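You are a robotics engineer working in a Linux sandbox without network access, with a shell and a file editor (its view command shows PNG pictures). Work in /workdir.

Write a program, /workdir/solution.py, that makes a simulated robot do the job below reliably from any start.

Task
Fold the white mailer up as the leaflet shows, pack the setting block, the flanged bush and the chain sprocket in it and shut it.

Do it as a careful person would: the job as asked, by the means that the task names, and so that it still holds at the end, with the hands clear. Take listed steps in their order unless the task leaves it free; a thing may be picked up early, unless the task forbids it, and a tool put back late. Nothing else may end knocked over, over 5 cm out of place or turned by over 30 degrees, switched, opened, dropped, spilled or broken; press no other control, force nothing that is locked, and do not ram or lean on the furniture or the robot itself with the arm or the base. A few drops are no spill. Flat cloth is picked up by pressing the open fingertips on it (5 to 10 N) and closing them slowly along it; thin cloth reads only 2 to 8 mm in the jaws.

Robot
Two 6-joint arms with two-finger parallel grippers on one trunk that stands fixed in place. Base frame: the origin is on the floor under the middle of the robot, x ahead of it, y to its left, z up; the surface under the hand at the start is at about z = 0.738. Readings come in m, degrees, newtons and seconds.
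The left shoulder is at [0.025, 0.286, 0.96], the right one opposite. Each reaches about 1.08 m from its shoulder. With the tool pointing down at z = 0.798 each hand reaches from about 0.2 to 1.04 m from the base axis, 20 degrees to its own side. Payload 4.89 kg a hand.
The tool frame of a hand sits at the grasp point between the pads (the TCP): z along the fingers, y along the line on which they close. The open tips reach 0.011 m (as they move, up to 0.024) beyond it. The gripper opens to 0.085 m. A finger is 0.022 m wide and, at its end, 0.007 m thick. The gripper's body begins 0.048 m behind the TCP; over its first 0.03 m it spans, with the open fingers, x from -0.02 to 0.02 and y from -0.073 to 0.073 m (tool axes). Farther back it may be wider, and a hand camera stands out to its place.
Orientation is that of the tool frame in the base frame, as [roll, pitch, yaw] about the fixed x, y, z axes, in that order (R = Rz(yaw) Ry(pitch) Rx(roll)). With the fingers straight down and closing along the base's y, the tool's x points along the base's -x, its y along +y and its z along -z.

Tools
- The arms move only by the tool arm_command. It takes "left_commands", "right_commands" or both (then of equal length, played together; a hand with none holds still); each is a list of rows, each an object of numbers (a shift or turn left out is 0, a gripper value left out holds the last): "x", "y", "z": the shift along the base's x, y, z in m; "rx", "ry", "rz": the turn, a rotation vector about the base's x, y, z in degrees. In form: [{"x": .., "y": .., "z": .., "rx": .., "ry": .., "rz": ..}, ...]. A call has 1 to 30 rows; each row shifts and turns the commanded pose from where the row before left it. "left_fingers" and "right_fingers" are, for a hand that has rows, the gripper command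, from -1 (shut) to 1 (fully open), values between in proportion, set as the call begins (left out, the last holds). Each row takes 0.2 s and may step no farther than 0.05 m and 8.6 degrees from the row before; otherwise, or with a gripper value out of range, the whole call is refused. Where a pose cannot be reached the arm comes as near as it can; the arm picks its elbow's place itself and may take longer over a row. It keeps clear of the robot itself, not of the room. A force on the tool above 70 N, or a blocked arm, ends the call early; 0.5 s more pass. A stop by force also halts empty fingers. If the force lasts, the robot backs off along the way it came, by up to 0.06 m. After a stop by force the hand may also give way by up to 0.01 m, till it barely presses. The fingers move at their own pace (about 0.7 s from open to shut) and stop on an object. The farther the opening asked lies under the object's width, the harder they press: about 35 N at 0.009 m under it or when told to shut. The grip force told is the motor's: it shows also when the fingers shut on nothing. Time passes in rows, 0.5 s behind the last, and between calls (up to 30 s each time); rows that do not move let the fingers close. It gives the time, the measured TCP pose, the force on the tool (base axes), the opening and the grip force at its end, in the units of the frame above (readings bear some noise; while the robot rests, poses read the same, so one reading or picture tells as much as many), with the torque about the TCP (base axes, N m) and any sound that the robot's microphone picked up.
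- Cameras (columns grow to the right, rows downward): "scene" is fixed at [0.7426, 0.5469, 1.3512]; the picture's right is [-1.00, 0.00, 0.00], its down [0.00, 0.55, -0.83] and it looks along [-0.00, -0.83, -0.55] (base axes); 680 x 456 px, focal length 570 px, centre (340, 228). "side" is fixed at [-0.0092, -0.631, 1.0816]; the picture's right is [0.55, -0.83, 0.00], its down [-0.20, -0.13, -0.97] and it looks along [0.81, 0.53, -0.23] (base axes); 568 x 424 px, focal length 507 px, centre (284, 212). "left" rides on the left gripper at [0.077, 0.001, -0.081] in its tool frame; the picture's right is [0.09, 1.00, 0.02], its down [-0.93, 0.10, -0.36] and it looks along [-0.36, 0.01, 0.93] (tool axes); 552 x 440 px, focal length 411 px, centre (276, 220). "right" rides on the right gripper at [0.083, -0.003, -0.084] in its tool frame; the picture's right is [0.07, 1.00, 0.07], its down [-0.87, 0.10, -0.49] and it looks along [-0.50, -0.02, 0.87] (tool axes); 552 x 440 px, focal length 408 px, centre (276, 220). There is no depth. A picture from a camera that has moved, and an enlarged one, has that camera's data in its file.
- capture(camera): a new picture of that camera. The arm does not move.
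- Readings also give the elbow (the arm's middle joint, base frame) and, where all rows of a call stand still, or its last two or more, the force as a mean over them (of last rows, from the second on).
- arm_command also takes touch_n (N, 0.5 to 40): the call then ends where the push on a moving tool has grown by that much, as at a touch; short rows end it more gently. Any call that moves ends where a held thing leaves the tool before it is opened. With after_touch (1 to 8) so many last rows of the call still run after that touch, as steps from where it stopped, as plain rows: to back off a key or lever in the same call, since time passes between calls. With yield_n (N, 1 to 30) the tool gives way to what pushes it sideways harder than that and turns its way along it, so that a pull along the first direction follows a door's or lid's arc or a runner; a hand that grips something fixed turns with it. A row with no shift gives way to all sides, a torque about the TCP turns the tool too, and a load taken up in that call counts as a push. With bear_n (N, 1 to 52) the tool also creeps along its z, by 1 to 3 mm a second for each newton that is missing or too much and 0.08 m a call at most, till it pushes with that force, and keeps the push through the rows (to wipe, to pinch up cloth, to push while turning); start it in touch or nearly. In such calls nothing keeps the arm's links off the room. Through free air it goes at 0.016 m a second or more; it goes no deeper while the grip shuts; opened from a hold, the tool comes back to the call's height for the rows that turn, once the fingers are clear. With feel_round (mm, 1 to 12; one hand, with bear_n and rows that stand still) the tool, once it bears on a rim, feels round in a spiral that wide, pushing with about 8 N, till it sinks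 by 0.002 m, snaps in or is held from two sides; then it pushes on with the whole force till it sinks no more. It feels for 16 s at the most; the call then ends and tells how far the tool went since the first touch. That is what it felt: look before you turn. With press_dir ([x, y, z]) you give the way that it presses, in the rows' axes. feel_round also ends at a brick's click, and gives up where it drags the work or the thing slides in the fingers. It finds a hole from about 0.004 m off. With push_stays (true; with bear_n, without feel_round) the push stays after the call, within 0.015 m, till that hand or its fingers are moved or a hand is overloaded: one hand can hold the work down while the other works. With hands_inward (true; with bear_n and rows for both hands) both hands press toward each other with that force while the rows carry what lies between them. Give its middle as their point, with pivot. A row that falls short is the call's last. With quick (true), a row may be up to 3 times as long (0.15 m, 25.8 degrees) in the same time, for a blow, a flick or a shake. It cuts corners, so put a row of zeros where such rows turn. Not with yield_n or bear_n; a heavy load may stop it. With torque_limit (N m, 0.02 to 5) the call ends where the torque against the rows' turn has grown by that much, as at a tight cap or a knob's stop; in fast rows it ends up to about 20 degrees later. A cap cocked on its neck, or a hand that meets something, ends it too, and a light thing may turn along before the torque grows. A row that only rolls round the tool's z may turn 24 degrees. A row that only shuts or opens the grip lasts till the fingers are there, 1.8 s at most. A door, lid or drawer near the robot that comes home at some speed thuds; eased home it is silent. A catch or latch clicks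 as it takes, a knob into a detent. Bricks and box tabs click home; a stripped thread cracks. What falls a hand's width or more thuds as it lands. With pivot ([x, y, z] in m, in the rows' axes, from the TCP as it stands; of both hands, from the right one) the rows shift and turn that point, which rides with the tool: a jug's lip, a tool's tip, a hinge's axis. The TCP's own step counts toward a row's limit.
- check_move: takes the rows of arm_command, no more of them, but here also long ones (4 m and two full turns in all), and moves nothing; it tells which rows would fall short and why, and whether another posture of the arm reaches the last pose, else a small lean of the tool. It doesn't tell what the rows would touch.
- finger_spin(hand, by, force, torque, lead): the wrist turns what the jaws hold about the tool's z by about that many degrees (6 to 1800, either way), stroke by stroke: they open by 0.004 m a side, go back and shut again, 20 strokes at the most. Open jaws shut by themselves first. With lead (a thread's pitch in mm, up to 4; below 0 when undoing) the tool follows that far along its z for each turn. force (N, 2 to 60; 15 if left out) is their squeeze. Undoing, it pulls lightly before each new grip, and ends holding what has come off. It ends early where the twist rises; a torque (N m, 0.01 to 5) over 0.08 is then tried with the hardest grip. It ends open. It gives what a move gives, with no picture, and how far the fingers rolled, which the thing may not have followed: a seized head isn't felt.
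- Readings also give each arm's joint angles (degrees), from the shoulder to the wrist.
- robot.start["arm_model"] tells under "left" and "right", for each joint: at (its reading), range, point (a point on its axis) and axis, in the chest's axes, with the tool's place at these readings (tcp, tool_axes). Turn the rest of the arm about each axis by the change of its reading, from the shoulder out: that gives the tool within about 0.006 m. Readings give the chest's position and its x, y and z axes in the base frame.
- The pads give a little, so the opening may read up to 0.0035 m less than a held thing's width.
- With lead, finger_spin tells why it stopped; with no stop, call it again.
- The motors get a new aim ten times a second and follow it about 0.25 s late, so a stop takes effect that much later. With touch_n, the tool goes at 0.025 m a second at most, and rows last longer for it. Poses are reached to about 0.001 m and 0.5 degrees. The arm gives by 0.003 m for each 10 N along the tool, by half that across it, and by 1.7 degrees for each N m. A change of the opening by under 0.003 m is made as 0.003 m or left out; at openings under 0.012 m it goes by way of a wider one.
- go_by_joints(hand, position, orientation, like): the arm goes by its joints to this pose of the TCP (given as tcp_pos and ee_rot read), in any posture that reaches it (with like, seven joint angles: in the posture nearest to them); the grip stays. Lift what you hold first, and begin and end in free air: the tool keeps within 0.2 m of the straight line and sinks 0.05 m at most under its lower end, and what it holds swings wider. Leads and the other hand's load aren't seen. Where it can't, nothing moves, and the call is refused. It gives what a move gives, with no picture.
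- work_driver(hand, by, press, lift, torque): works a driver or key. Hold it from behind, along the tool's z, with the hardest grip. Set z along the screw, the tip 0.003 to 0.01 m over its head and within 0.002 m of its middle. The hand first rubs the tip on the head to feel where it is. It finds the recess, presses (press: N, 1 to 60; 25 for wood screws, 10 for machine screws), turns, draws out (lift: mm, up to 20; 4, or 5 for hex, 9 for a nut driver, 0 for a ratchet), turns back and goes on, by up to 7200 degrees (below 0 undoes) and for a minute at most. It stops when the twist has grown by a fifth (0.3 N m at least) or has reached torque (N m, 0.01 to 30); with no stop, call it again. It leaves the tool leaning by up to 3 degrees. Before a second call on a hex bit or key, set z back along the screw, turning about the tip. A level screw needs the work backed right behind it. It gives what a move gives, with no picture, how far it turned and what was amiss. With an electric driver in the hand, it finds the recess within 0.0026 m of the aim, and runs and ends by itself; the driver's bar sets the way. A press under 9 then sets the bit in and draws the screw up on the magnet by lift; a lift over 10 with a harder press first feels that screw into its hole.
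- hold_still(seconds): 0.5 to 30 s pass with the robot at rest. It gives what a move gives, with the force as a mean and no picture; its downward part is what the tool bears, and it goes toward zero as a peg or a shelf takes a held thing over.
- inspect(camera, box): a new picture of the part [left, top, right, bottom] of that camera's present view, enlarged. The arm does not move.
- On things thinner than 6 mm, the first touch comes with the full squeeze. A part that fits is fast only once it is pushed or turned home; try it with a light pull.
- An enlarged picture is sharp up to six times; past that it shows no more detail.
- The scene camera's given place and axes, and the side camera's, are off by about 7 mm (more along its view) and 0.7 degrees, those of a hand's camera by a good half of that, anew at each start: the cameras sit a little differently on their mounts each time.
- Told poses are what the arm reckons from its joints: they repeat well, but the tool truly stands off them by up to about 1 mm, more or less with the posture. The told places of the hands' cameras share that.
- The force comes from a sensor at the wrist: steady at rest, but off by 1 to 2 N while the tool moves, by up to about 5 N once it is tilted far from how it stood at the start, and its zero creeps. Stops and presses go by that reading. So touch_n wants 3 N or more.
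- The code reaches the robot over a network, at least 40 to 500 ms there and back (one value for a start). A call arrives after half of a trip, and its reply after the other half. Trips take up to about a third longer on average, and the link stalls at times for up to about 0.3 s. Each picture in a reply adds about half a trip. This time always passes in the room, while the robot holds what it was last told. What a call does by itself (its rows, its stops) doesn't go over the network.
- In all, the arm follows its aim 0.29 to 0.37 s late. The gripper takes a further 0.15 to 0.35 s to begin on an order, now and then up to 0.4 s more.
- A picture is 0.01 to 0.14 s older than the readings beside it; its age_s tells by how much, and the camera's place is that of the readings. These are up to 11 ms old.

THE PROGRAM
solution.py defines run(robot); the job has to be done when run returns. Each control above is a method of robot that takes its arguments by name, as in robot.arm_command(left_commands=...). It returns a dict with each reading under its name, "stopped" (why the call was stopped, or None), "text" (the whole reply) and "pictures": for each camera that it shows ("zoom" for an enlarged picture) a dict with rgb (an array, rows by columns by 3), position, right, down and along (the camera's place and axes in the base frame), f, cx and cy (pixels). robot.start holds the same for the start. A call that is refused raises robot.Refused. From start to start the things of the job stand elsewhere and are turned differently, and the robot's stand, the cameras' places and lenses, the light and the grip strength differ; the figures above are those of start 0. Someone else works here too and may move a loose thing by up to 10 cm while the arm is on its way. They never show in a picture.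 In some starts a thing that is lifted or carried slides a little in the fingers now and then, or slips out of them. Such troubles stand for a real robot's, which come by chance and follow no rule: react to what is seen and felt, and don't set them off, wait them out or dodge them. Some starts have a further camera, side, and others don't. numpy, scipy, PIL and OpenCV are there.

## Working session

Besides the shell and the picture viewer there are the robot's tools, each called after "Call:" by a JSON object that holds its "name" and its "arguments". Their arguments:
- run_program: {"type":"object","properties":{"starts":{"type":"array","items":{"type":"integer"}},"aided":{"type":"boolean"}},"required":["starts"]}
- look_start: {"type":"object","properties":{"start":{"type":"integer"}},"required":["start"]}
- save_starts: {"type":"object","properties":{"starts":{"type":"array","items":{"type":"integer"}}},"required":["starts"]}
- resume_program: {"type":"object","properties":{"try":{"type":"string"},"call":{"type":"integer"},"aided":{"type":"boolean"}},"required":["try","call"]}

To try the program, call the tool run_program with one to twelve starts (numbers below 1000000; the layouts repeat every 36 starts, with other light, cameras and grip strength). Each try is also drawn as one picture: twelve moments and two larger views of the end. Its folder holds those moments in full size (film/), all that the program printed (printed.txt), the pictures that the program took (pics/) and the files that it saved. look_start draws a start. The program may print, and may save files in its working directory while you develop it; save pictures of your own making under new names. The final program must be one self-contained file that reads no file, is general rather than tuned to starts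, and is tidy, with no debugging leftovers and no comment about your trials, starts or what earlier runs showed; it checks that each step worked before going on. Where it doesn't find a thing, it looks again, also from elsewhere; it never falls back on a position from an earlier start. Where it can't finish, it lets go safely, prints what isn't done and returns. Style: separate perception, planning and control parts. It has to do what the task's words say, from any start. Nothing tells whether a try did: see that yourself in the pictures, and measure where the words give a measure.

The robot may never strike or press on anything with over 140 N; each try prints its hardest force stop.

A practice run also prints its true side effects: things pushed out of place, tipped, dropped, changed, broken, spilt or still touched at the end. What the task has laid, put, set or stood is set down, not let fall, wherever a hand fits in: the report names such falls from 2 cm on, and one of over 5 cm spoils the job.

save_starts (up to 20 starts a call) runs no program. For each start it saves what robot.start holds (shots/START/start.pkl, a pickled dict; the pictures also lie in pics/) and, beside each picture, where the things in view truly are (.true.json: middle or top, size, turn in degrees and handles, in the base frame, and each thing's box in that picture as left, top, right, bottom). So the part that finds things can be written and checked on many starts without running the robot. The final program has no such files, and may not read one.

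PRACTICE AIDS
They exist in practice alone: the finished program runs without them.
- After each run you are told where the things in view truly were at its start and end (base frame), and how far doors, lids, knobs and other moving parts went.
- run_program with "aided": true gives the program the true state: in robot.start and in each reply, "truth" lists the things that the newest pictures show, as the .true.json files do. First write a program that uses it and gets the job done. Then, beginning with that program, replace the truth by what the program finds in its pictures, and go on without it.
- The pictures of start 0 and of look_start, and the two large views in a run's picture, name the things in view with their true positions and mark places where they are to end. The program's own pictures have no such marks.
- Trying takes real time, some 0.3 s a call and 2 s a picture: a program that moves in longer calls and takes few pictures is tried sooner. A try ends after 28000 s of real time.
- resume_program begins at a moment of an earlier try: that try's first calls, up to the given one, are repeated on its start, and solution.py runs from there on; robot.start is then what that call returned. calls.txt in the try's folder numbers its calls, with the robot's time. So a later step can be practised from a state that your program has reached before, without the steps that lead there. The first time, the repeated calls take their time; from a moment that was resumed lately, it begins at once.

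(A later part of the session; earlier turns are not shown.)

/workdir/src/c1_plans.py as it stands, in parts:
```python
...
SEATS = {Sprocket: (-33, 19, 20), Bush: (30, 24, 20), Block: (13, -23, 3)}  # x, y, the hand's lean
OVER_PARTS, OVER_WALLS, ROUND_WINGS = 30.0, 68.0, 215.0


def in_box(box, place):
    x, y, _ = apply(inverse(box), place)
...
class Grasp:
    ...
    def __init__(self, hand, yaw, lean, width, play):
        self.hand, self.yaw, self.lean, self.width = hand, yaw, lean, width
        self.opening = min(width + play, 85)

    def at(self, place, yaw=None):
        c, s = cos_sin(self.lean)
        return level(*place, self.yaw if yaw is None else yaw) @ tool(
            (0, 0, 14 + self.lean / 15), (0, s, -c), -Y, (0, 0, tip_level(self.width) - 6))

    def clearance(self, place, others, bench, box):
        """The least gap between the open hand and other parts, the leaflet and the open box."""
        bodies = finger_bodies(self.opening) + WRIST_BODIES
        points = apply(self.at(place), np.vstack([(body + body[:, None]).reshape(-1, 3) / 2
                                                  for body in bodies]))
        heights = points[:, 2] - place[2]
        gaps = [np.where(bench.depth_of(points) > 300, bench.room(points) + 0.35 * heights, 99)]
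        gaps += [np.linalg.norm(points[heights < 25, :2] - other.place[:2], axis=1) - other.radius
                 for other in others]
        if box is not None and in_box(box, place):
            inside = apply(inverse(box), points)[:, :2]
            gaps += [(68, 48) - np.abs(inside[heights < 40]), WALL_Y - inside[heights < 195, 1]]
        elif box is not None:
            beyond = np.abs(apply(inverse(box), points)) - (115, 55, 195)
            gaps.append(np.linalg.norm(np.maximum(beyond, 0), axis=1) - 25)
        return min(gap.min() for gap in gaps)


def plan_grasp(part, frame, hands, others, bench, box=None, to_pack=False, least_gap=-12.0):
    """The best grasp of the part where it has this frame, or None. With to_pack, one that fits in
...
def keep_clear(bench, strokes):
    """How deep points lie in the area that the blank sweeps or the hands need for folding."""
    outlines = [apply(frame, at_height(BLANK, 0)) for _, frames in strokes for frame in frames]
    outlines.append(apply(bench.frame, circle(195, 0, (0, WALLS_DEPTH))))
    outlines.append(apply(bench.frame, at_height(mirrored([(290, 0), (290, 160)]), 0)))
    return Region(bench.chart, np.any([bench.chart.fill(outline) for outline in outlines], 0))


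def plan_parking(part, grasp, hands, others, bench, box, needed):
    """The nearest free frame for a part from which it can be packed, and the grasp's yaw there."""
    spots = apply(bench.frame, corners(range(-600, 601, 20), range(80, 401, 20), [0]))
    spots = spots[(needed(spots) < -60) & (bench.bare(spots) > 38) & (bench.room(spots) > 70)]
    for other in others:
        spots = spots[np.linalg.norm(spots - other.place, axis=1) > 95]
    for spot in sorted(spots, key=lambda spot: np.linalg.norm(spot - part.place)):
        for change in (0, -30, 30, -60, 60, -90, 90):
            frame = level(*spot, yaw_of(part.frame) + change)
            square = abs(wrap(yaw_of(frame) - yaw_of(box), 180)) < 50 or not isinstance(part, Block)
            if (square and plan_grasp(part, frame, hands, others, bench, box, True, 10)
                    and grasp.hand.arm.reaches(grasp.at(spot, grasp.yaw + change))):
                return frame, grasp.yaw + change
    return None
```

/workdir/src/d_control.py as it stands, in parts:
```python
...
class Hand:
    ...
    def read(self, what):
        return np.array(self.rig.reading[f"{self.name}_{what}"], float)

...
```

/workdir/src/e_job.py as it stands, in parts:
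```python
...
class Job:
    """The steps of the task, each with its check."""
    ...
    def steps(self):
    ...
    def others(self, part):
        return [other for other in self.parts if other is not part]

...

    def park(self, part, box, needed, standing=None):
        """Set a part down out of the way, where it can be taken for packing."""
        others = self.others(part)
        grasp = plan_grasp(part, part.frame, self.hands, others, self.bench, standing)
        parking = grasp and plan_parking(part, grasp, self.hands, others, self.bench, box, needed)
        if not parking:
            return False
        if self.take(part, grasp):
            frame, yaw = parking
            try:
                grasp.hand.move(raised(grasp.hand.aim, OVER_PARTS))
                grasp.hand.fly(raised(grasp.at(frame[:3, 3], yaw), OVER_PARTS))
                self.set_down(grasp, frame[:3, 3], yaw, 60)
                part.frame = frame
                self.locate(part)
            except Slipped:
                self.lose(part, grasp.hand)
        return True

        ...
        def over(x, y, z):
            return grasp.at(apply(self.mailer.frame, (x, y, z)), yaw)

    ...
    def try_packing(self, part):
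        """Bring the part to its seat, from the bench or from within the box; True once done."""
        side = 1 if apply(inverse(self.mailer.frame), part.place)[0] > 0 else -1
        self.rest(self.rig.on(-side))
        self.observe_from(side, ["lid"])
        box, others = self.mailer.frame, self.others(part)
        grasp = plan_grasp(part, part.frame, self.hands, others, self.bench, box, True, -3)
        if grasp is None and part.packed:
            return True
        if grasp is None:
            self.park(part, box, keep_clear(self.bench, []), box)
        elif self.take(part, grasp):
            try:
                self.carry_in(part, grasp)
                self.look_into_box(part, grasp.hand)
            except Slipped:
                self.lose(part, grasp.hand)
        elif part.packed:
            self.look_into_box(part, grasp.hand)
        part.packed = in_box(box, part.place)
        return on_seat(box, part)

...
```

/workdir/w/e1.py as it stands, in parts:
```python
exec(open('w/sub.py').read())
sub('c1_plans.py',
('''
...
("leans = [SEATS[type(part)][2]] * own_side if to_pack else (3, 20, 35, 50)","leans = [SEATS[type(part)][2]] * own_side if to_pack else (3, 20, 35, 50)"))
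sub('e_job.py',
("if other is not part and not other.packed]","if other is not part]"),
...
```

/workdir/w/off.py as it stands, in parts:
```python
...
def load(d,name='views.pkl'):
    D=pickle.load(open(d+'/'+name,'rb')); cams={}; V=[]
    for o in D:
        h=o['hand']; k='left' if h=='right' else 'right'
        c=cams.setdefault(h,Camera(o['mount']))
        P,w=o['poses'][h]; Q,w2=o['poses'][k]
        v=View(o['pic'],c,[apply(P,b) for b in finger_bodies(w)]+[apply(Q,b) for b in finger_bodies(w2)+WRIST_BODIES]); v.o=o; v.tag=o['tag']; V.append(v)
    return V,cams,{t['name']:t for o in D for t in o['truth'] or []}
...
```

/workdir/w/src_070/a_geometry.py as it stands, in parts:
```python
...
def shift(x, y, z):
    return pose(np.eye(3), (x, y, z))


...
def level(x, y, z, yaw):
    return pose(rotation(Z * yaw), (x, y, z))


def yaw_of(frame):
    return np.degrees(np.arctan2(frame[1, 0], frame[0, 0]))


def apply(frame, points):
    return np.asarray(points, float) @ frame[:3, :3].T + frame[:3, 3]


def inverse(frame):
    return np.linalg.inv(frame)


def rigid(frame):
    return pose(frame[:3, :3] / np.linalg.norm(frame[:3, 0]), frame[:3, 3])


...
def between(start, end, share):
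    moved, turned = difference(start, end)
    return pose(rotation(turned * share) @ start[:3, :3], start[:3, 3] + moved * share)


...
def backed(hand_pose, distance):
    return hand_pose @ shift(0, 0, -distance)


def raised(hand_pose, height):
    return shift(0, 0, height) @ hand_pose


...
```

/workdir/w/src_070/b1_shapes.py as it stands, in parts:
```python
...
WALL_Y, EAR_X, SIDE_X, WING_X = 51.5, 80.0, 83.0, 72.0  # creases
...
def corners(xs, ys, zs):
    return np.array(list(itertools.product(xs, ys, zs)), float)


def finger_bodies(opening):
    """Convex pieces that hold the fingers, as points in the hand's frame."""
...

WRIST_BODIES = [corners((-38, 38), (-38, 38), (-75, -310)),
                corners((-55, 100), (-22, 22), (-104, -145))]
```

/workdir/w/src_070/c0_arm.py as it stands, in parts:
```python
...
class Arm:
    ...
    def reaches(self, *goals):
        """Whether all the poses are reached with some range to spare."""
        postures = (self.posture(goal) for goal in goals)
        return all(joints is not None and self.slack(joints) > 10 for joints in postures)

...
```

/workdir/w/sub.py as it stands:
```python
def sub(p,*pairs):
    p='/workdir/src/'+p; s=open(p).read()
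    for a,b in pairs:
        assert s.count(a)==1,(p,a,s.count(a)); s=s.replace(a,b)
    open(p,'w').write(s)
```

```bash
cd /workdir; cat src/b2_vision.py
```

```text
# ======================================================================================
# Perception
# ======================================================================================

def told_pose(picture):
    axes = np.stack([picture["right"], picture["down"], picture["along"]], 1)
    return pose(Rotation.from_matrix(axes).as_matrix(), np.array(picture["position"]) * 1000)


def blur(image, sigma):
    return cv2.GaussianBlur(np.asarray(image, "f4"), (0, 0), sigma)


def sample(image, pixels):
    pixels = np.clip(pixels, -9, 9999).astype("f4")
    return cv2.remap(image, pixels[..., 0], pixels[..., 1], cv2.INTER_LINEAR)


class Camera:
    """A hand camera. Its `error` is a shift, a turn, and the pixels by which white card glares."""

    def __init__(self, mount):
        self.mount, self.error = mount, np.zeros(7)
        self.wood = self.floor = None  # their shades, as this camera shows them


class View:
    """A picture with the place it was taken from; `bodies` hide what lies behind them."""

    def __init__(self, picture, camera, bodies):
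        self.camera, self.told = camera, told_pose(picture)
        self.focus, self.centre = picture["f"], np.array([picture["cx"], picture["cy"]]) - 0.5
        self.rgb = np.asarray(picture["rgb"], "f4")
        self.whiteness = blur(self.rgb @ (-0.5, 0.5, 0.5), 0.7)  # about nil for wood in any light
        self.shades = np.log(blur(self.rgb, 0.7) + 10)
        hidden = np.zeros(self.rgb.shape[:2], "u1")
        for body in bodies:
            ahead = body[apply(inverse(self.lens()), body)[:, 2] > 8]
            if len(ahead) > 2:
                cv2.fillConvexPoly(hidden, cv2.convexHull(self.project(ahead).astype("i4")), 1)
        self.clear = 1 - cv2.dilate(hidden, np.ones((31, 31), "u1")).astype("f4")

    def lens(self, error=None):
        error = self.camera.error if error is None else error
        return self.told @ pose(rotation(error[3:6]), error[:3])

    @property
    def eye(self):
        return self.lens()[:3, 3]

    def pixel_size(self, point):
        return np.linalg.norm(point - self.told[:3, 3]) / self.focus

    def project(self, points, error=None):
        seen = apply(inverse(self.lens(error)), points)
        return seen[..., :2] / np.maximum(seen[..., 2:], 1.0) * self.focus + self.centre


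class Chart:
    """A raster over a rectangle of the floor plan, in the base's axes."""

    def __init__(self, low, high, cell):
        self.low, self.cell = np.array(low, float), cell
        self.places = np.stack(np.meshgrid(np.arange(low[0], high[0], cell),
                                           np.arange(low[1], high[1], cell)), -1)
        self.shape = self.places.shape[:2]

    def pixels(self, points):
        return (np.asarray(points)[..., :2] - self.low) / self.cell

    def fill(self, outline):
        corners_16th = np.round(self.pixels(outline) * 16).astype("i4")
        return cv2.fillPoly(np.zeros(self.shape, "u1"), [corners_16th], 1, shift=4)

    def mosaic(self, views, z, feature):
        """The mean over the views of feature(view, shades, seen) on the plane at height z."""
        total, weight = 0.0, 0.0
        for view in views:
            pixels = view.project(at_height(self.places, z))
            seen = (sample(view.clear, pixels) > 0.99).astype("f4")
            values = np.atleast_3d(feature(view, sample(view.shades, pixels), seen))
            seen = cv2.erode(seen, np.ones((5, 5), "u1"))[..., None]
            total, weight = total + values * seen, weight + seen
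        return (total / np.maximum(weight, 1)).astype("f4"), weight[..., 0] > 0


class Region:
    """An area on a chart. Called with points, it tells how deep in it they lie."""

    def __init__(self, chart, mask):
        inside, outside = (cv2.distanceTransform(part.astype("u1"), cv2.DIST_L2, 5)
                           for part in (mask > 0, mask == 0))
        self.chart, self.depth = chart, chart.cell * (inside - outside)

    def __call__(self, points):
        pixels = self.chart.pixels(points)
        found = sample(self.depth + 999, pixels[(None,) * (3 - pixels.ndim)]) - 999
        return found.reshape(pixels.shape[:-1])


def contrast(image, seen, sigma):
    return image - blur(image * seen, sigma) / np.maximum(blur(seen, sigma), 1e-3)


def correlate(image, kernel):
    return cv2.filter2D(image, -1, kernel.astype("f4"), borderType=cv2.BORDER_CONSTANT)


def peak(chart, score):
    row, column = np.unravel_index(np.argmax(score), score.shape)
    return (float(score[row, column]), *chart.places[row, column])


# ---- the mailer ----------------------------------------------------------------------

EDGE_TOLERANCE = 2.5
LID_LOWERED = 62  # the lid stays past this angle only with its flap in the box


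class Mailer:
    """Where the mailer is, how far its creases are folded, and how well pictures bear that out.

    `misfits` tells, in tolerances, how far each point of its edges is from an edge in a picture.
    """

    def __init__(self, frame, folds=(), misfits=()):
        self.frame, self.folds = frame, dict(folds)
        self.agreement = np.sum(np.less(misfits, 1)) / max(len(misfits), 40)
        self.evidence = np.sum(1 - 2 * np.minimum(misfits, 1))


def find_blank(views, z):
    """The rough frame of the flat blank: its outline is matched at every place and turn."""
    chart, patch = Chart((300, -900), (1300, 900), 4.0), Chart((-280, -280), (281, 281), 4.0)
    image, _ = chart.mosaic(views, z + CARD, lambda view, shades, seen: np.clip(
        contrast(shades[..., 2], seen, 3), -0.3, 0.3))
    found = []
    for yaw in range(0, 360, 3):
        shape = patch.fill(apply(turn(Z, yaw), at_height(BLANK, 0)))
        found.append((*peak(chart, correlate(image, blur(shape, 1) - blur(shape, 3))), yaw))
    _, x, y, yaw = max(found)
    return level(x, y, z, yaw)


def panel_edges(name, eye, fold):
    """The panel's cut edges, and its crease where that bounds it to the eye.

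    Each comes as points, their outward ways and their tangents, in the panel's frame.
    """
    panel = PANELS[name]
    outward = at_height(panel.outward, 0)
    along = np.cross(Z, outward)
    points = at_height(panel.rim, CARD if eye[2] > CARD / 2 else 0)
    keep = CUT_EDGES[name] & (np.abs(unit(eye - points)[:, 2]) > 0.25)
    crease = at_height(panel.rim, CARD / 2)
    normals = unit(np.cross(along, eye - crease))
    normals *= np.sign(np.sum(normals * outward, 1, keepdims=True))
    c, s = cos_sin(fold)
    bounding = (~CUT_EDGES[name] & (np.sum(normals * (c * outward + s * Z), 1) < -0.1) & (fold > 30)
                & (np.linalg.norm(np.cross(crease - panel.hinge, panel.axis), axis=1) < 1.2))
    crease += outward * np.sum((panel.hinge - crease) * outward, 1, keepdims=True)
    points[bounding], outward[bounding] = (crease + normals * CARD / 2)[bounding], normals[bounding]
    return np.stack([points, outward, along])[:, keep | bounding], bounding[keep | bounding]


class Edges:
    """Where card ends in a view of the mailer.

    An edge with other card behind it (`on_card`) is also where that card ends, the other way round.
    """

    def __init__(self, view, frame, folds):
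        frames, self.of_panel, on_card = panel_frames(frame, folds), {}, []
        eyes = {name: apply(inverse(frames[name]), view.eye) for name in PANELS}
        for name, panel in PANELS.items():
            edges, on_crease = panel_edges(name, eyes[name], folds.get(name, 0.0))
            hidden, backed_up = np.zeros((2, len(on_crease)), bool)
            for other in PANELS.keys() - {name}:
                start, eye = apply(inverse(frames[other]) @ frames[name], edges[0]), eyes[other]
                share = (CARD / 2 - start[:, 2]) / (eye[2] - start[:, 2] + 1e-9)
                depth = within(PANELS[other].outline, start + share[:, None] * (eye - start))
                depth[on_crease & (other == panel.parent)] = -np.inf
                hidden |= (depth > -3) & (share > 0) & (share < 1)
                backed_up |= (depth > 0) & (share < 0)
            twofold = backed_up & ~hidden
            points, outward, along = edges[:, twofold]
            thick = (np.sum(outward * (eyes[name] - points), 1) > 0) & ~on_crease[twofold]
            points[thick, 2] = CARD - points[thick, 2]
            self.of_panel[name] = np.hstack([edges[:, ~hidden], [points, -outward, along]])
            on_card += [backed_up[~hidden], np.ones(len(points), bool)]
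        self.on_card = np.concatenate(on_card)

    def points(self, frames, out=0.0, ahead=0.0):
        return np.vstack([apply(frames[name], points + out * outward + ahead * along)
                          for name, (points, outward, along) in self.of_panel.items()])


def edge_offsets(view, pixels, normals, on_card, reach):
    """How far along each normal the card ends, whether that counts, and whether it is distinct.

    The card is whiter than what lies behind it; against other card an edge need not show.
    """
    offsets = np.arange(-np.ceil(reach) - 1.5, np.ceil(reach) + 1.6, 0.5)
    line = pixels[:, None] + offsets[None, :, None] * normals[:, None]
    across = normals[:, None, ::-1] * (1.2, -1.2)
    profile = sum(sample(view.whiteness, line + k * across) for k in (-1, 0, 1)) / 3
    fall, offsets = profile[:, :-4] - profile[:, 4:], offsets[2:-2]
    best = 1 + np.argmax((fall * np.exp(-0.5 * (offsets / reach) ** 2))[:, 1:-1], 1)
    rows = np.arange(len(best))
    before, top, after = (fall[rows, best + k] for k in (-1, 0, 1))
    fine = np.clip(0.5 * (after - before) / np.maximum(2 * top - before - after, 1e-3), -1, 1)
    distinct = top > 2 + np.where(on_card, 0.07, 0.12) * profile[rows, best]
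    counts = (sample(view.clear, line).min(1) > 0.99) & (distinct | ~on_card)
    return offsets[best] + 0.5 * fine, counts, distinct


def match_print(views, frame, folds):
    """The lid's angle at which its print lines up in the views, and whether they show the lid.

    Where glare leaves the lid blank, its angle stays as it is.
    """
    face = at_height(Chart((-60, 110), (60, 190), 0.7).places, CARD / 2)

    def prints(angle):
        points = apply(panel_frames(frame, {**folds, "lid": angle})["lid"], face)
        shades = [sample(view.shades, view.project(points)).mean(2) for view in views]
        return np.array([(blur(shade, 1.5) - blur(shade, 6)).ravel() for shade in shades])

    likeness, best = max((np.linalg.norm(unit(prints(angle)).mean(0)), angle)
                         for angle in steps(55, 100, 0.5))
    return (best, True) if likeness > 0.78 else (folds["lid"], prints(folds["lid"]).std() < 0.005)


def fit_mailer(views, guess, doubts, reaches=(8, 5, 3, 2, 1.5, 1.5)):
    """Move the mailer's model onto the card's edges in the views.

    `doubts` names what may change and by about how much: "x", "y", "z", "yaw", "size" (percent),
    a crease, or (camera, k) for the k-th entry of a camera's error. A lowered lid shows few edges,
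    so it is judged by its print, which weighs half as much as all the edges.
    """
    keys, spread = list(doubts), np.array(list(doubts.values()), float)

    def unpack(values):
        change = dict(zip(keys, values))
        x, y, z, yaw, size = (change.get(key, 0.0) for key in ("x", "y", "z", "yaw", "size"))
        frame = guess.frame @ level(x, y, z, yaw) @ pose(np.eye(3) * (1 + size / 100), (0, 0, 0))
        folds = {name: guess.folds.get(name, 0.0) + change.get(name, 0.0) for name in PANELS}
        errors = {view.camera: view.camera.error + [change.get((view.camera, k), 0.0)
                                                    for k in range(7)] for view in views}
        return frame, folds, errors

    def draw(values, rims, out=0.0, ahead=0.0):
        frame, folds, errors = unpack(values)
        frames = panel_frames(frame, folds)
        drawn = []
        for view, edges in zip(views, rims):
            error = errors[view.camera]
            grown = out + error[6] * view.pixel_size(frame[:3, 3])
            drawn.append(view.project(edges.points(frames, grown, ahead), error))
        return drawn

    def measure(values, reach):
        frame, folds, _ = unpack(values)
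        rims = [Edges(view, frame, folds) for view in views]
        drawn = draw(values, rims), draw(values, rims, ahead=1), draw(values, rims, out=1)
        found = []
        for view, edges, here, ahead, out in zip(views, rims, *drawn):
            normals = unit((ahead - here)[:, ::-1] * (1, -1))
            normals *= np.sign(np.sum(normals * (out - here), 1, keepdims=True))
            span = max(2.0, reach / view.pixel_size(frame[:3, 3]))
            found.append([here, normals, np.full(len(here), span),
                          *edge_offsets(view, here, normals, edges.on_card, span)])
        return (rims, *map(np.concatenate, zip(*found)))

    values = np.zeros(len(keys))
    for reach in reaches:
        rims, pixels, normals, span, offsets, seen, distinct = measure(values, reach)
        jacobian = np.stack([np.sum((np.vstack(draw(values + nudge, rims)) - pixels) * normals, 1)
                             for nudge in np.eye(len(keys)) * 0.01], 1) / 0.01
        change = np.zeros(len(keys))
        for tolerance in (1.0, 0.6, 0.4, 0.25, 0.2, 0.2):
            misfit = offsets - jacobian @ change
            weight = 0.3 * (seen & distinct) / (1 + (misfit / (tolerance * span)) ** 2) ** 1.5
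            change = np.linalg.solve((jacobian.T * weight) @ jacobian + np.diag(spread ** -2),
                                     (jacobian.T * weight) @ offsets - values / spread ** 2)
        values = values + change
    *_, span, offsets, seen, distinct = measure(values, EDGE_TOLERANCE)
    frame, folds, errors = unpack(values)
    for camera, error in errors.items():
        camera.error = error
    misfits = np.where(distinct, np.abs(offsets) / span, 1)[seen]
    if folds["lid"] > LID_LOWERED:
        folds["lid"], lined_up = match_print(views, frame, folds)
        misfits = np.append(misfits, np.full(len(misfits) // 2, not lined_up))
    return Mailer(frame, folds, misfits)


def search_mailer(views, guess, reach, yaw_reach):
    """The mailer as guessed, slid and turned to where its edges suit the views best."""
    frames = panel_frames(guess.frame, guess.folds)
    turns = [turn(Z, yaw, guess.frame[:3, 3]) for yaw in steps(-yaw_reach, yaw_reach, 2)]
    offsets = corners(steps(-reach, reach, 3), steps(-reach, reach, 3), [0])
    scores = np.zeros((len(turns), len(offsets)))
    for view in views:
        edges = Edges(view, guess.frame, guess.folds)
        points, beyond = (edges.points(frames, out)[~edges.on_card][::2] for out in (0, 1))
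        sigma = 2.5 / view.pixel_size(guess.frame[:3, 3])
        image = blur(np.log(np.maximum(view.whiteness, 0) + 10), sigma)
        slopes = np.stack(np.gradient(image)[::-1], 2) * sigma
        slopes *= view.clear[..., None] / (np.linalg.norm(slopes, axis=2, keepdims=True) + 0.1)
        for score, turned in zip(scores, turns):
            rim = apply(turned, points)
            normals = unit(view.project(apply(turned, beyond)) - view.project(rim))
            pixels = view.project(rim + offsets[:, None])
            score -= np.sum(sample(slopes.astype("f4"), pixels) * normals, (1, 2))
    best_turn, best_offset = np.unravel_index(np.argmax(scores), scores.shape)
    return Mailer(shift(*offsets[best_offset]) @ turns[best_turn] @ guess.frame, guess.folds)
```

```bash
cd /workdir; rm -rf w/src_074; cp -r src w/src_074; python - <<'E'
exec(open('w/sub.py').read())
sub('c1_plans.py',
('''OVER_PARTS, OVER_WALLS, ROUND_WINGS = 30.0, 68.0, 215.0
''','''OVER_PARTS, OVER_WALLS, ROUND_WINGS = 30.0, 68.0, 215.0
OPEN_BOX = [((0, 0, 0), (85, 55, 55), 14),
            ((0, WALL_Y, 0), (113, 10, 195), 25)]  # tray and lid: middle, half size, margin to keep
'''),
('''        self.opening = min(width + play, 85)
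''','''        self.opening = min(width + play, 85)
        self.points = np.vstack([(body + body[:, None]).reshape(-1, 3) / 2
                                 for body in finger_bodies(self.opening) + WRIST_BODIES])
'''),
('''    def clearance(self, place, others, bench, box):
        """The least gap between the open hand and other parts, the leaflet and the open box."""
        bodies = finger_bodies(self.opening) + WRIST_BODIES
        points = apply(self.at(place), np.vstack([(body + body[:, None]).reshape(-1, 3) / 2
                                                  for body in bodies]))
''','''    def gap_to_box(self, box, hand_pose):
        points = apply(inverse(box) @ hand_pose, self.points)
        return min(np.linalg.norm(np.maximum(np.abs(points - middle) - half, 0), axis=1).min()
                   - margin for middle, half, margin in OPEN_BOX)

    def leads_off_box(self, box, start, end):
        gaps = [self.gap_to_box(box, between(start, end, share)) for share in steps(0, 1, 0.1)]
        return min(gaps[1:]) > min(gaps[0] + 5, 20)

    def clearance(self, place, others, bench, box):
        """The least gap between the open hand and other parts, the leaflet and the open box."""
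        points = apply(self.at(place), self.points)
'''),
('''            beyond = np.abs(apply(inverse(box), points)) - (115, 55, 195)
            gaps.append(np.linalg.norm(np.maximum(beyond, 0), axis=1) - 25)
''','''            gaps += [self.gap_to_box(box, backed(self.at(place), way)) for way in (0, 55, 110)]
'''),
('''def plan_parking(part, grasp, hands, others, bench, box, needed):
    """The nearest free frame for a part from which it can be packed, and the grasp's yaw there."""
''','''def plan_parking(part, grasp, hands, others, bench, box, box_stands, needed):
    """The nearest free frame for a part from which it can be packed, and the grasp's yaw there."""
'''),
('''            if (square and plan_grasp(part, frame, hands, others, bench, box, True, 10)
                    and grasp.hand.arm.reaches(grasp.at(spot, grasp.yaw + change))):
''','''            goal = grasp.at(spot, grasp.yaw + change)
            if (square and (not box_stands or grasp.leads_off_box(box, grasp.at(part.place), goal))
                    and plan_grasp(part, frame, hands, others, bench, box, True, 10)
                    and grasp.hand.arm.reaches(goal)):
'''))
sub('e_job.py',
('''    def park(self, part, box, needed, standing=None):''','''    def park(self, part, box, needed, box_stands=False):'''),
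('''        others = self.others(part)
        grasp = plan_grasp(part, part.frame, self.hands, others, self.bench, standing)
        parking = grasp and plan_parking(part, grasp, self.hands, others, self.bench, box, needed)
''','''        scene = self.hands, self.others(part), self.bench
        grasp = plan_grasp(part, part.frame, *scene, box if box_stands else None)
        parking = grasp and plan_parking(part, grasp, *scene, box, box_stands, needed)
'''),
('''keep_clear(self.bench, []), box)''','''keep_clear(self.bench, []), box_stands=True)'''))
E
cat > w/t12.py <<'E'
import glob,pickle,sys,time,io,zlib,base64
src=''.join(open(f).read() for f in sorted(glob.glob('/workdir/src/[a-e]*.py')))
exec(compile(src,'src','exec'))
np.set_printoptions(precision=1,suppress=True,linewidth=170)
class _U(pickle.Unpickler):
    def persistent_load(self,k): return None if k=='robot' else globals()[k]
job=Job.__new__(Job); job.__dict__,_,_=_U(io.BytesIO(zlib.decompress(base64.b64decode(open(sys.argv[1]).read())))).load()
box=job.mailer.frame; rng=np.random.default_rng(0)
def dense(op):
    out=[]
    for b in finger_bodies(op)+WRIST_BODIES:
        for s in np.linspace(0,.5,12): out.append((b*s+b[:,None]*(1-s)).reshape(-1,3))
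    return np.unique(np.round(np.vstack(out)),axis=0)
def truegap(P):
    p=apply(inverse(box),P)
    return min(np.linalg.norm(np.maximum(np.abs(p-m)-h,0),axis=1).min() for m,h in (((0,0,0),(85,53,53)),((0,51.5,0),(73,3,195)),((0,51.5,105),(112,3,40))))
print([ (p.name,apply(inverse(box),p.place)) for p in job.parts])
for part in job.parts:
  keep=part.frame
  for pyaw in ((0,) if not isinstance(part,Block) else (0,45,90)):
    print(part.name,pyaw); xs=(-190,-160,-135,-120,-108,-60,0,60,108,120,135,160,190); print('    ',*[f'{x:9d}' for x in xs])
    for y in (-50,-20,10,40,75,100,130,170):
        row=[]
        for x in xs:
            if abs(x)<104 and abs(y)<73: row.append(''); continue
            part.frame=rigid(box)@level(x,y,0,pyaw); sc=job.hands,job.others(part),job.bench; t=time.time()
            g=plan_grasp(part,part.frame,*sc,box,True,-3); kind='D'
            if g:
                sx,sy,_=SEATS[type(part)]; over=lambda *p:g.at(apply(box,p),yaw_of(box))
                way=([over(g.hand.side*215,y,30)] if abs(x)<215 and y>0 else [])+[over(g.hand.side*215,sy-g.lean,30)]
            else:
                g=plan_grasp(part,part.frame,*sc,box); kind='P'
                if not g: row.append('--'); continue
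                pk=plan_parking(part,g,*sc,box,True,keep_clear(job.bench,[]))
                if not pk: row.append('nopark'); continue
                way=[raised(g.at(pk[0][:3,3],pk[1]),30)]
            way=[backed(g.at(part.place),110),g.at(part.place),raised(g.at(part.place),30)]+way; D=dense(g.opening)
            gap=min(truegap(apply(between(a,b,s),D)) for a,b in zip(way,way[1:]) for s in np.linspace(0,1,12))
            row.append(f'{kind}{g.hand.name[0]}{g.lean}:{gap:.0f}'+('T' if time.time()-t>10 else ''))
        print(f'{y:4d}',*[f'{r:>9s}' for r in row],flush=True)
  part.frame=rigid(box)@shift(*SEATS[type(part)][:2],0)
E
time python w/t12.py runs/074_start455/state_pack_341.txt
```

```text
[('chain sprocket', array([-358.7,   38.9,    0. ])), ('flanged bush', array([-358.2,  137.9,    0. ])), ('setting block', array([264.2, 200.7,   0. ]))]
chain sprocket 0
          -190      -160      -135      -120      -108       -60         0        60       108       120       135       160       190
 -50   Dl20:65   Dl20:40   Dl20:34   Dl20:22   Dl20:15                                 Dr20:17   Dr20:26   Dr20:30   Dr20:35   Dr20:49
 -20   Dl20:57   Dl20:28   Dl20:25   Pl35:19    Pl50:9                                  Pr35:4   Dr20:15   Dr20:22   Dr20:34   Dr20:48
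  10   Dl20:56   Dl20:37   Pl35:19    Pl35:4        --                                      --    Pr35:2   Pr35:17   Dr20:33   Dr20:48
  40   Dl20:38   Dl20:30   Pl35:24    Pl35:4        --                                      --    Pr50:3   Pr35:28   Dr20:29   Dr20:38
  75   Dl20:32   Dl20:31   Pl35:31        --        --        --        --        --        --        --   Pr35:23   Dr20:30   Dr20:31
 100   Dl20:33   Dl20:33   Pl35:35   Pl35:25        --        --        --        --        --        --   Pr35:26   Dr20:31   Dr20:33
 130   Dl20:33   Dl20:33   Dl20:33   Dl20:30   Dl20:26   Pl50:41   Pl50:42   Pl35:40   Pr35:31   Dr20:23   Dr20:30   Dr20:33   Dr20:33
 170   Dl20:33   Dl20:33   Dl20:33   Dl20:33   Dl20:33   Dl20:33   Dr20:29   Dr20:33   Dr20:33   Dr20:33   Dr20:33   Dr20:33   Dr20:33
flanged bush 0
          -190      -160      -135      -120      -108       -60         0        60       108       120       135       160       190
 -50   Dl20:63   Dl20:42   Dl20:33   Dl20:26   Dl20:14                                 Dr20:17   Dr20:25   Dr20:30   Dr20:36   Dr20:50
 -20   Dl20:58   Dl20:30   Dl20:26   Dl20:11    Pl50:9                                  Pr35:5   Dr20:15   Dr20:23   Dr20:35   Dr20:49
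  10   Dl20:57   Dl20:38   Pl35:20    Pl35:5        --                                      --    Pr35:4   Pr35:18   Dr20:34   Dr20:49
  40   Dl20:38   Dl20:30   Pl35:25    Pl35:5        --                                      --        --   Pr35:26   Dr20:30   Dr20:38
  75   Dl20:32   Dl20:31   Pl35:30        --        --        --        --        --        --        --   Pr35:23   Dr20:30   Dr20:31
 100   Dl20:33   Dl20:33   Pl35:35   Pl35:25        --        --        --        --        --        --   Pr35:27   Dr20:31   Dr20:33
 130   Dl20:33   Dl20:33   Dl20:33   Dl20:31   Dl20:26   Pl50:42   Pl50:43   Pl35:41   Pr35:32   Dr20:23   Dr20:30   Dr20:33   Dr20:33
 170   Dl20:33   Dl20:33   Dl20:33   Dl20:33   Dl20:33   Dl20:33   Dr20:29   Dr20:33   Dr20:33   Dr20:33   Dr20:33   Dr20:33   Dr20:33
setting block 0
          -190      -160      -135      -120      -108       -60         0        60       108       120       135       160       190
 -50    Dl3:35   Pl20:61   Pl35:39   Pl35:24    nopark                                  Pr3:11   Pr35:24   Pr35:39   Pr20:56    Dr3:35
 -20    Dl3:35   Pl20:46   Pl35:35   Pl50:26   Pl50:14                                 Pr50:14   Pr50:26   Pr35:35   Pr20:46    Dr3:35
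  10   Pl20:60   Pl35:40        --        --        --                                      --        --        --   Pr35:40   Pr20:61
  40   Pl20:59   Pl35:43   Pl35:24        --        --                                      --        --   Pr35:24   Pr35:43   Pr20:59
  75   Pl20:59   Pl35:40        --        --        --        --        --        --        --        --        --   Pr35:40   Pr20:59
 100   Pl20:63   Pl35:40        --        --        --        --        --        --        --        --        --   Pr35:40   Pr20:63
 130    Dl3:33    Dl3:25   Pl35:37   Pl50:33    nopark    nopark    nopark    nopark     Pr3:0   Pr50:33   Pr35:37    Dr3:25    Dr3:33
 170    Dl3:33    Dl3:27    Pl3:46    Pl3:45    Pl3:45    Pl3:45    nopark    nopark    Pr3:45    Pr3:45    Pr3:46    Dr3:27    Dr3:33
setting block 45
          -190      -160      -135      -120      -108       -60         0        60       108       120       135       160       190
 -50    Dl3:43    Dl3:14    Pl3:21    Pl3:11    Pl3:10                                   Dr3:8    Dr3:14    Dr3:21    Dr3:36    Dr3:60
 -20    Dl3:33   Pl20:34   Pl35:15        --        --                                      --        --    Pr20:8    Dr3:19    Dr3:47
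  10   Pl20:50   Pl35:40   Pl35:15        --        --                                      --        --    Pr35:9   Pr35:34    Dr3:33
  40   Pl20:48   Pl35:33   Pl35:15        --        --                                      --        --    Pr35:9   Pr50:35    Dr3:26
  75   Pl35:45        --        --        --        --        --        --        --        --        --        --        --   Pr35:39
 100   Pl35:43   Pl50:22        --        --        --        --        --        --        --        --        --        --   Pr50:43
 130   Pl35:48   Pl50:25        --        --        --        --        --        --        --        --        --   Pr50:17    Dr3:33
 170    Pl3:66    Pl3:50    Pl3:47    Pl3:47    Pl3:45    Pl3:25    Pr3:22    Pr3:25    Dr3:33    Dr3:33    Dr3:33    Dr3:33    Dr3:33
setting block 90
          -190      -160      -135      -120      -108       -60         0        60       108       120       135       160       190
 -50    Dl3:65    Dl3:42    Dl3:29   Pl50:27    Pl3:11                                  Pr3:11   Pr50:27    Dr3:29    Dr3:42    Dr3:65
 -20    Dl3:52    Dl3:31   Pl20:23   Pl35:18        --                                      --   Pr35:18   Pr20:23    Dr3:31    Dr3:52
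  10    Dl3:32   Pl50:41   Pl50:18        --        --                                      --        --   Pr50:18   Pr50:41    Dr3:32
  40    Dl3:27   Pl35:47   Pl35:29   Pl50:25   Pl50:15                                 Pr50:15   Pr50:25   Pr35:29   Pr35:47    Dr3:27
  75    Dl3:26   Pl50:43   Pl35:22        --        --        --        --        --        --        --   Pr35:22   Pr50:43    Dr3:26
 100    Dl3:31   Pl50:41   Pl50:18        --        --        --        --        --        --        --   Pr50:18   Pr50:41    Dr3:31
 130    Dl3:33    Dl3:26   Pl20:25     Pl3:0     Pl3:0    nopark    nopark    nopark     Pr3:0     Pr3:0   Pr20:25    Dr3:26    Dr3:33
 170    Dl3:33    Dl3:33    Dl3:33    Dl3:33    Dl3:33    Dl3:33    nopark    Dr3:33    Dr3:33    Dr3:33    Dr3:33    Dr3:33    Dr3:33
real	2m39.757s
user	2m37.612s
sys	0m0.124s
```

```bash
cd /workdir; python - <<'E'
exec(open('w/sub.py').read())
sub('b1_shapes.py',('''WRIST_BODIES = [corners((-38, 38), (-38, 38), (-75, -310)),
                corners((-55, 100), (-22, 22), (-104, -145))]''','''WRIST_BODIES = [corners((-38, 38), (-38, 38), (-75, -190, -310)),
                corners((-55, 22, 100), (-22, 22), (-104, -145))]'''))
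E
sed -i 's/^for part in job.parts:/for part in job.parts[int(sys.argv[2]):]:/' w/t12.py
LAST=pack sh w/build.sh runs/074_start455/state_pack_341.txt; grep -n -B12 -A14 'passed its' runs/074_start464/log.txt | cut -c1-260; for d in runs/*_start423 runs/06*_start66 runs/06*_start71 runs/0[56]*_start58; do echo $d; grep -B4 -A3 'passed its' $d/log.txt | cut -c1-260; done
```

```text
runs/074_start455/state_pack_341.txt
263-   275 652.4 square_walls r [78.8  7.  13.5] e[-0.3 -1.1  7.9] F[ 2.1 -4.1 17.8] w2.8
264-   276 653.5 square_walls r [79.4  7.9 13.6] e[ 0.3 -0.2  1.1] F[0.5 1.2 4.4] w3.2
265-   277 656.6 observe l [-131.   -94.9  190.4] e[-0.3  0.3 -0.2] F[-1.3 -0.6  0.6] w0.0
266-   279 660.1 observe l [-154.5   -8.2  177.9] e[-0.1  0.4  0.7] F[ 0.2 -0.5  0.1] w0.0
267-SEE #54 call 280 agr 0.97 [638.5   2.4 745.8] -79.5 front=91 back=87
268-   281 664.9 lift_side l [-210.7  -35.7   24.2] e[ 0.3 -0.6 -0.1] F[ 1.  -1.1  0.5] w0.0
269-   282 667.6 lift_side touch_n l [-210.8  -35.8  -18.7] e[ 0.2 -0.7 -1. ] F[ 0.6 -0.7  0.8] w0.0
270-   283 671.7 lift_side l [-132.7   -8.1   70.7] e[-0.  -0.6 -0.4] F[-0.7 -1.  -0.4] w0.0
271-   284 673.6 roll_over l [-133.    -8.2   70.4] e[-0.3 -0.7 -0.7] F[-0.7 -0.8 -0.3] w49.9
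272-   285 678.7 roll_over l [-84.2  -8.1  22.5] e[ 0.2 -0.7  0.2] F[ 1.4 -0.4  3.1] w50.4
273-   286 680.6 seat_tab l [-79.7  -7.   19.2] e[ 0.3 -1.   0.2] F[ 0.5 -0.4  2.8] w30.8
274-   287 682.6 seat_tab l [-80.1  -6.6  21.1] e[-0.1 -0.6  1.1] F[-0.   0.3  3.4] w9.7
275:   288 683.7 seat_tab l [-80.3  -6.8  20.8] e[-0.3 -0.9 -1.2] F[-0.4  1.7 -0.4] w9.7 !! stopped in row 2 (left hand): the force on the tool passed its limit at 96 N (the readings are from after the stop); the commanded pose is now the measured one
276-   289 685.6 seat_tab touch_n l [-79.6  -6.1  21.6] e[ 0.4 -0.1 -0.4] F[-2.   1.2 -1.5] w9.7
277-   290 686.9 seat_tab l [-79.9  -5.9  20.5] e[0.1 0.1 0.1] F[-1.1  1.3 -0.2] w9.7
278-   291 688.2 seat_tab l [-79.8  -5.9  19.2] e[ 0.2  0.1 -0.1] F[-0.5  1.2  0.6] w9.7
279-   292 689.6 seat_tab l [-79.8  -5.9  19.2] e[0.2 0.1 0.4] F[-0.1  1.2  0.6] w9.7
280-   293 690.9 seat_tab l [-80.   -6.1  18.7] e[ 0.  -0.1  0.4] F[-0.3  1.6  0.7] w9.7
281-   294 692.0 seat_tab l [-79.9  -5.9  18.6] e[0.1 0.1 0.9] F[-0.3  1.   3.1] w9.7
282-   295 693.9 seat_tab l [-79.8  -6.   17.6] e[ 0.2  0.  -0.1] F[-0.1 -0.3  0.8] w60.0
283-   296 695.4 seat_tab l [-79.7  -6.2  80. ] e[ 0.3 -0.2 -0. ] F[-0.2 -0.4  0.1] w60.0
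284-   297 697.8 observe l [-130.9  -95.1  190.9] e[-0.2  0.1  0.3] F[-0.6 -0.6  0.5] w0.0
285-   299 701.2 observe l [-153.8   -8.7  177. ] e[ 0.6 -0.1 -0.3] F[ 0.3 -1.   0.7] w0.0
286-SEE #56 call 300 agr 0.94 [638.7   2.4 745.8] -79.7 front=90 back=87
287-   301 706.5 click_home l [-78.   -5.8 100.4] e[0.  0.2 0.9] F[-0.7 -0.6  0.6] w0.0
288-   302 707.8 click_home l [-78.7  -5.8  58.4] e[-0.7  0.2 -0.6] F[-0.3 -0.4  0.6] w0.0
289-   303 710.3 click_home bear_n l [-77.1  -6.   52.8] e[ 0.9  0.  -6.2] F[-1.6 -4.5 24.5] w0.0 !! heard: click
runs/070_start423
runs/060_start66
   280 635.3 lift_side l [-211.4  -34.    24. ] e[-0.4 -0.9 -0.3] F[-1.3  2.7  1.6] w0.0
   281 637.8 lift_side touch_n l [-211.3  -33.4  -18.7] e[-0.3 -0.3 -0.9] F[-1.4  3.   1.5] w0.0
   282 641.8 lift_side l [-133.4   -7.6   71.4] e[-0.8 -0.1  0.3] F[-2.   2.   0.1] w0.0
   283 643.3 roll_over l [-133.1   -8.2   71.3] e[-0.4 -0.7  0.2] F[-1.6  2.2  0.7] w49.6
   284 646.5 roll_over l [-78.7  -7.4  60.6] e[ 5.8  0.  38.6] F[0.2 0.  1.3] w49.6 !! stopped in row 13 (right hand): the force on the tool passed its limit at 70 N (the readings are from after the stop); the commanded pose is now the measured one
   285 651.4 roll_over touch_n l [-85.2  -6.7  22.1] e[-0.8  0.7 -0.2] F[ 1.5 -0.4  2.8] w50.0
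   286 653.1 seat_tab l [-80.3  -5.4  19.5] e[-0.3  0.6  0.5] F[2.5 0.  3.9] w30.8
   287 654.9 seat_tab l [-80.3  -5.1  21.4] e[-0.3  0.9  1.4] F[ 0.4 -0.9  6.5] w9.2
runs/060_start71
   305 717.0 roll_over r [132.9  -7.6  72. ] e[ 0.2 -0.1  0.9] F[ 1.9 -0.7  0.6] w50.0
   306 722.1 roll_over r [83.5 -7.5 23.8] e[-0.9 -0.1  1.5] F[-2.8 -0.1  2.1] w50.5
   307 724.0 seat_tab r [79.2 -6.  19.8] e[-0.9 -0.   0.8] F[-2.9 -0.2  2. ] w30.0
   308 725.8 seat_tab r [80.3 -6.4 22.2] e[ 0.3 -0.4  2.2] F[ 0.1 -2.8  7. ] w9.2
   309 727.1 seat_tab r [80.  -7.6 22.3] e[-0.  -1.6  0.3] F[-0.1  0.5  0.5] w9.2 !! stopped in row 3 (right hand): the force on the tool passed its limit at 70 N (the readings are from after the stop); the commanded pose is now the measured one
   310 729.0 seat_tab touch_n r [79.9 -6.9 22.4] e[-0.1 -0.9  0.4] F[-0.1 -0.8  0. ] w9.2
   311 730.2 seat_tab r [80.2 -6.1 21.8] e[ 0.2 -0.1  1.4] F[ 0.2 -2.3  3.5] w9.2
   312 731.5 seat_tab r [80.1 -6.2 21.8] e[ 0.1 -0.2  2.7] F[ 0.4 -1.6  6.6] w9.2
runs/059_start58
   239 559.0 seat_tab l [-79.5  -6.7  18.9] e[ 0.5 -0.7 -0.1] F[2.4 0.8 0.3] w30.4
   240 560.8 seat_tab l [-80.5  -6.5  20.3] e[-0.5 -0.5  0.3] F[-1.5 -0.4  1.3] w9.3
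   241 562.6 seat_tab l [-80.4  -6.2  21.3] e[-0.4 -0.2 -0.7] F[ 0.1  0.6 -1. ] w9.3
   242 563.8 seat_tab l [-80.9  -6.2  20.7] e[-0.9 -0.2  0.2] F[-0.6  0.5  0.1] w9.3
   243 565.0 seat_tab l [-80.3  -7.3  19.6] e[-0.3 -1.3  0.5] F[-0.4  1.7  0.7] w9.3 !! stopped in row 2 (left hand): the force on the tool passed its limit at 70 N (the readings are from after the stop); the commanded pose is now the measured one
Traceback (most recent call last):
  File "solution.py", line 2053, in g
    try: f()
--
    return self.rig.move({self: poses}, None if opening is None else {self: opening}, **options)
           ~~~~~~~~~~~~~^^^^^^^^^^^^^^^^^^^^^^^^^^^^^^^^^^^^^^^^^^^^^^^^^^^^^^^^^^^^^^^^^^^^^^^^
  File "solution.py", line 1205, in move
    raise Trouble(why)
<run_path>.Trouble: stopped in row 2 (left hand): the force on the tool passed its limit at 70 N (the readings are from after the stop); the commanded pose is now the measured one

   244 566.4 withdraw l [-80.3  -7.3  19.7] e[-0.1  0.   0.1] F[-0.3  0.3  0. ] w19.2
   245 570.8 withdraw touch_n l [-80.4 -25.6 108.4] e[-0.3 -0.1  1. ] F[-0.   0.3  0. ] w19.2grep: runs/070_start423/log.txt: No such file or directory
```

Call:
{"name": "resume_program", "arguments": {"try": "074_start455", "call": 341}}

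```text
start 455: the program ran to its end; ended at 873 s after 96 calls; force stops 0; side effects: none; picture: runs/075_start455/film.png
truly, at the start (base frame, m): white mailer middle [0.774, 0.074, 0.741], turned -5.0 degrees; setting block middle [0.929, -0.208, 0.75], turned 1.0 degrees; white mailer inside top [0.775, 0.078, 0.743], turned -5.0 degrees; flanged bush middle [0.61, 0.241, 0.749], turned 19.0 degrees; chain sprocket middle [0.665, 0.29, 0.749], turned -125.0 degrees; white mailer left lid wing middle [0.698, 0.232, 0.741], turned to 0.0 degrees (shut 90.0, open 0.0); white mailer tuck flap middle [0.793, 0.294, 0.741], turned to -0.0 degrees (shut 90.0, open 0.0); white mailer lid middle [0.787, 0.224, 0.741], turned to -0.0 degrees (shut 90.0, open 0.0); white mailer left back ear middle [0.679, 0.157, 0.741], turned to 0.0 degrees (shut 90.0, open 0.0); white mailer left front ear middle [0.666, 0.008, 0.741], turned to -0.0 degrees (shut 90.0, open 0.0); white mailer back wall middle [0.781, 0.15, 0.741], turned to -0.0 degrees (shut 90.0, open 0.0); white mailer left wall top middle [0.639, 0.085, 0.741], turned to -0.0 degrees (shut 90.0, open 0.0); white mailer left outer wall middle [0.667, 0.083, 0.741], turned to -0.0 degrees (shut 90.0, open 0.0); white mailer left inner wall middle [0.612, 0.087, 0.741], turned to -0.0 degrees (shut 90.0, open 0.0); white mailer right lid wing middle [0.876, 0.217, 0.741], turned to 0.0 degrees (shut 90.0, open 0.0); white mailer front wall middle [0.768, -0.002, 0.741], turned to 0.0 degrees (shut 90.0, open 0.0)
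truly, at the end (base frame, m): white mailer middle [0.68, 0.016, 0.741], turned -79.0 degrees; setting block middle [0.66, -0.001, 0.753], turned -79.0 degrees; white mailer inside top [0.684, 0.017, 0.743], turned -79.0 degrees; flanged bush middle [0.709, -0.008, 0.752], turned 31.0 degrees; chain sprocket middle [0.695, 0.053, 0.752], turned -63.0 degrees; white mailer tuck flap middle [0.733, 0.026, 0.911], turned to 0.0 degrees (shut 90.0, open 0.0); white mailer lid middle [0.732, 0.026, 0.84], turned to -0.1 degrees (shut 90.0, open 0.0); white mailer right lid wing middle [0.749, -0.062, 0.841], turned to 0.0 degrees (shut 90.0, open 0.0); white mailer left lid wing middle [0.716, 0.114, 0.841], turned to -0.1 degrees (shut 90.0, open 0.0); white mailer right wall top middle [0.695, -0.062, 0.79], turned to 94.2 degrees (shut 90.0, open 0.0); white mailer left wall top middle [0.666, 0.095, 0.79], turned to 93.0 degrees (shut 90.0, open 0.0); white mailer front wall middle [0.63, 0.007, 0.765], turned to 89.4 degrees (shut 90.0, open 0.0); white mailer back wall middle [0.731, 0.026, 0.766], turned to 89.4 degrees (shut 90.0, open 0.0); white mailer right inner wall middle [0.694, -0.059, 0.766], turned to 84.9 degrees (shut 90.0, open 0.0); white mailer right front ear middle [0.666, -0.068, 0.765], turned to 89.4 degrees (shut 90.0, open 0.0); white mailer right outer wall middle [0.696, -0.066, 0.766], turned to 89.4 degrees (shut 90.0, open 0.0)
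truly, parts that move: white mailer left lid wing turns from 90 (shut) to 0 (open) degrees: 0 at the start, -3.4 to 0 on the way, -0.1 at the end; white mailer tuck flap turns from 90 (shut) to 0 (open) degrees: -0 at the start, -0 to -0 on the way, 0 at the end; white mailer lid turns from 90 (shut) to 0 (open) degrees: -0 at the start, -0.1 to 2 on the way, -0.1 at the end; white mailer left back ear turns from 90 (shut) to 0 (open) degrees: 0 at the start, -4.7 to 165.8 on the way, 89.4 at the end; white mailer left front ear turns from 90 (shut) to 0 (open) degrees: -0 at the start, -3.1 to 167.1 on the way, 89.4 at the end; white mailer back wall turns from 90 (shut) to 0 (open) degrees: -0 at the start, -0 to 137.1 on the way, 89.4 at the end; white mailer left wall top turns from 90 (shut) to 0 (open) degrees: -0 at the start, -0 to 98 on the way, 93 at the end; white mailer left outer wall turns from 90 (shut) to 0 (open) degrees: -0 at the start, -1.8 to 90.5 on the way, 89.4 at the end
The mailer is folded, packed and shut.
```

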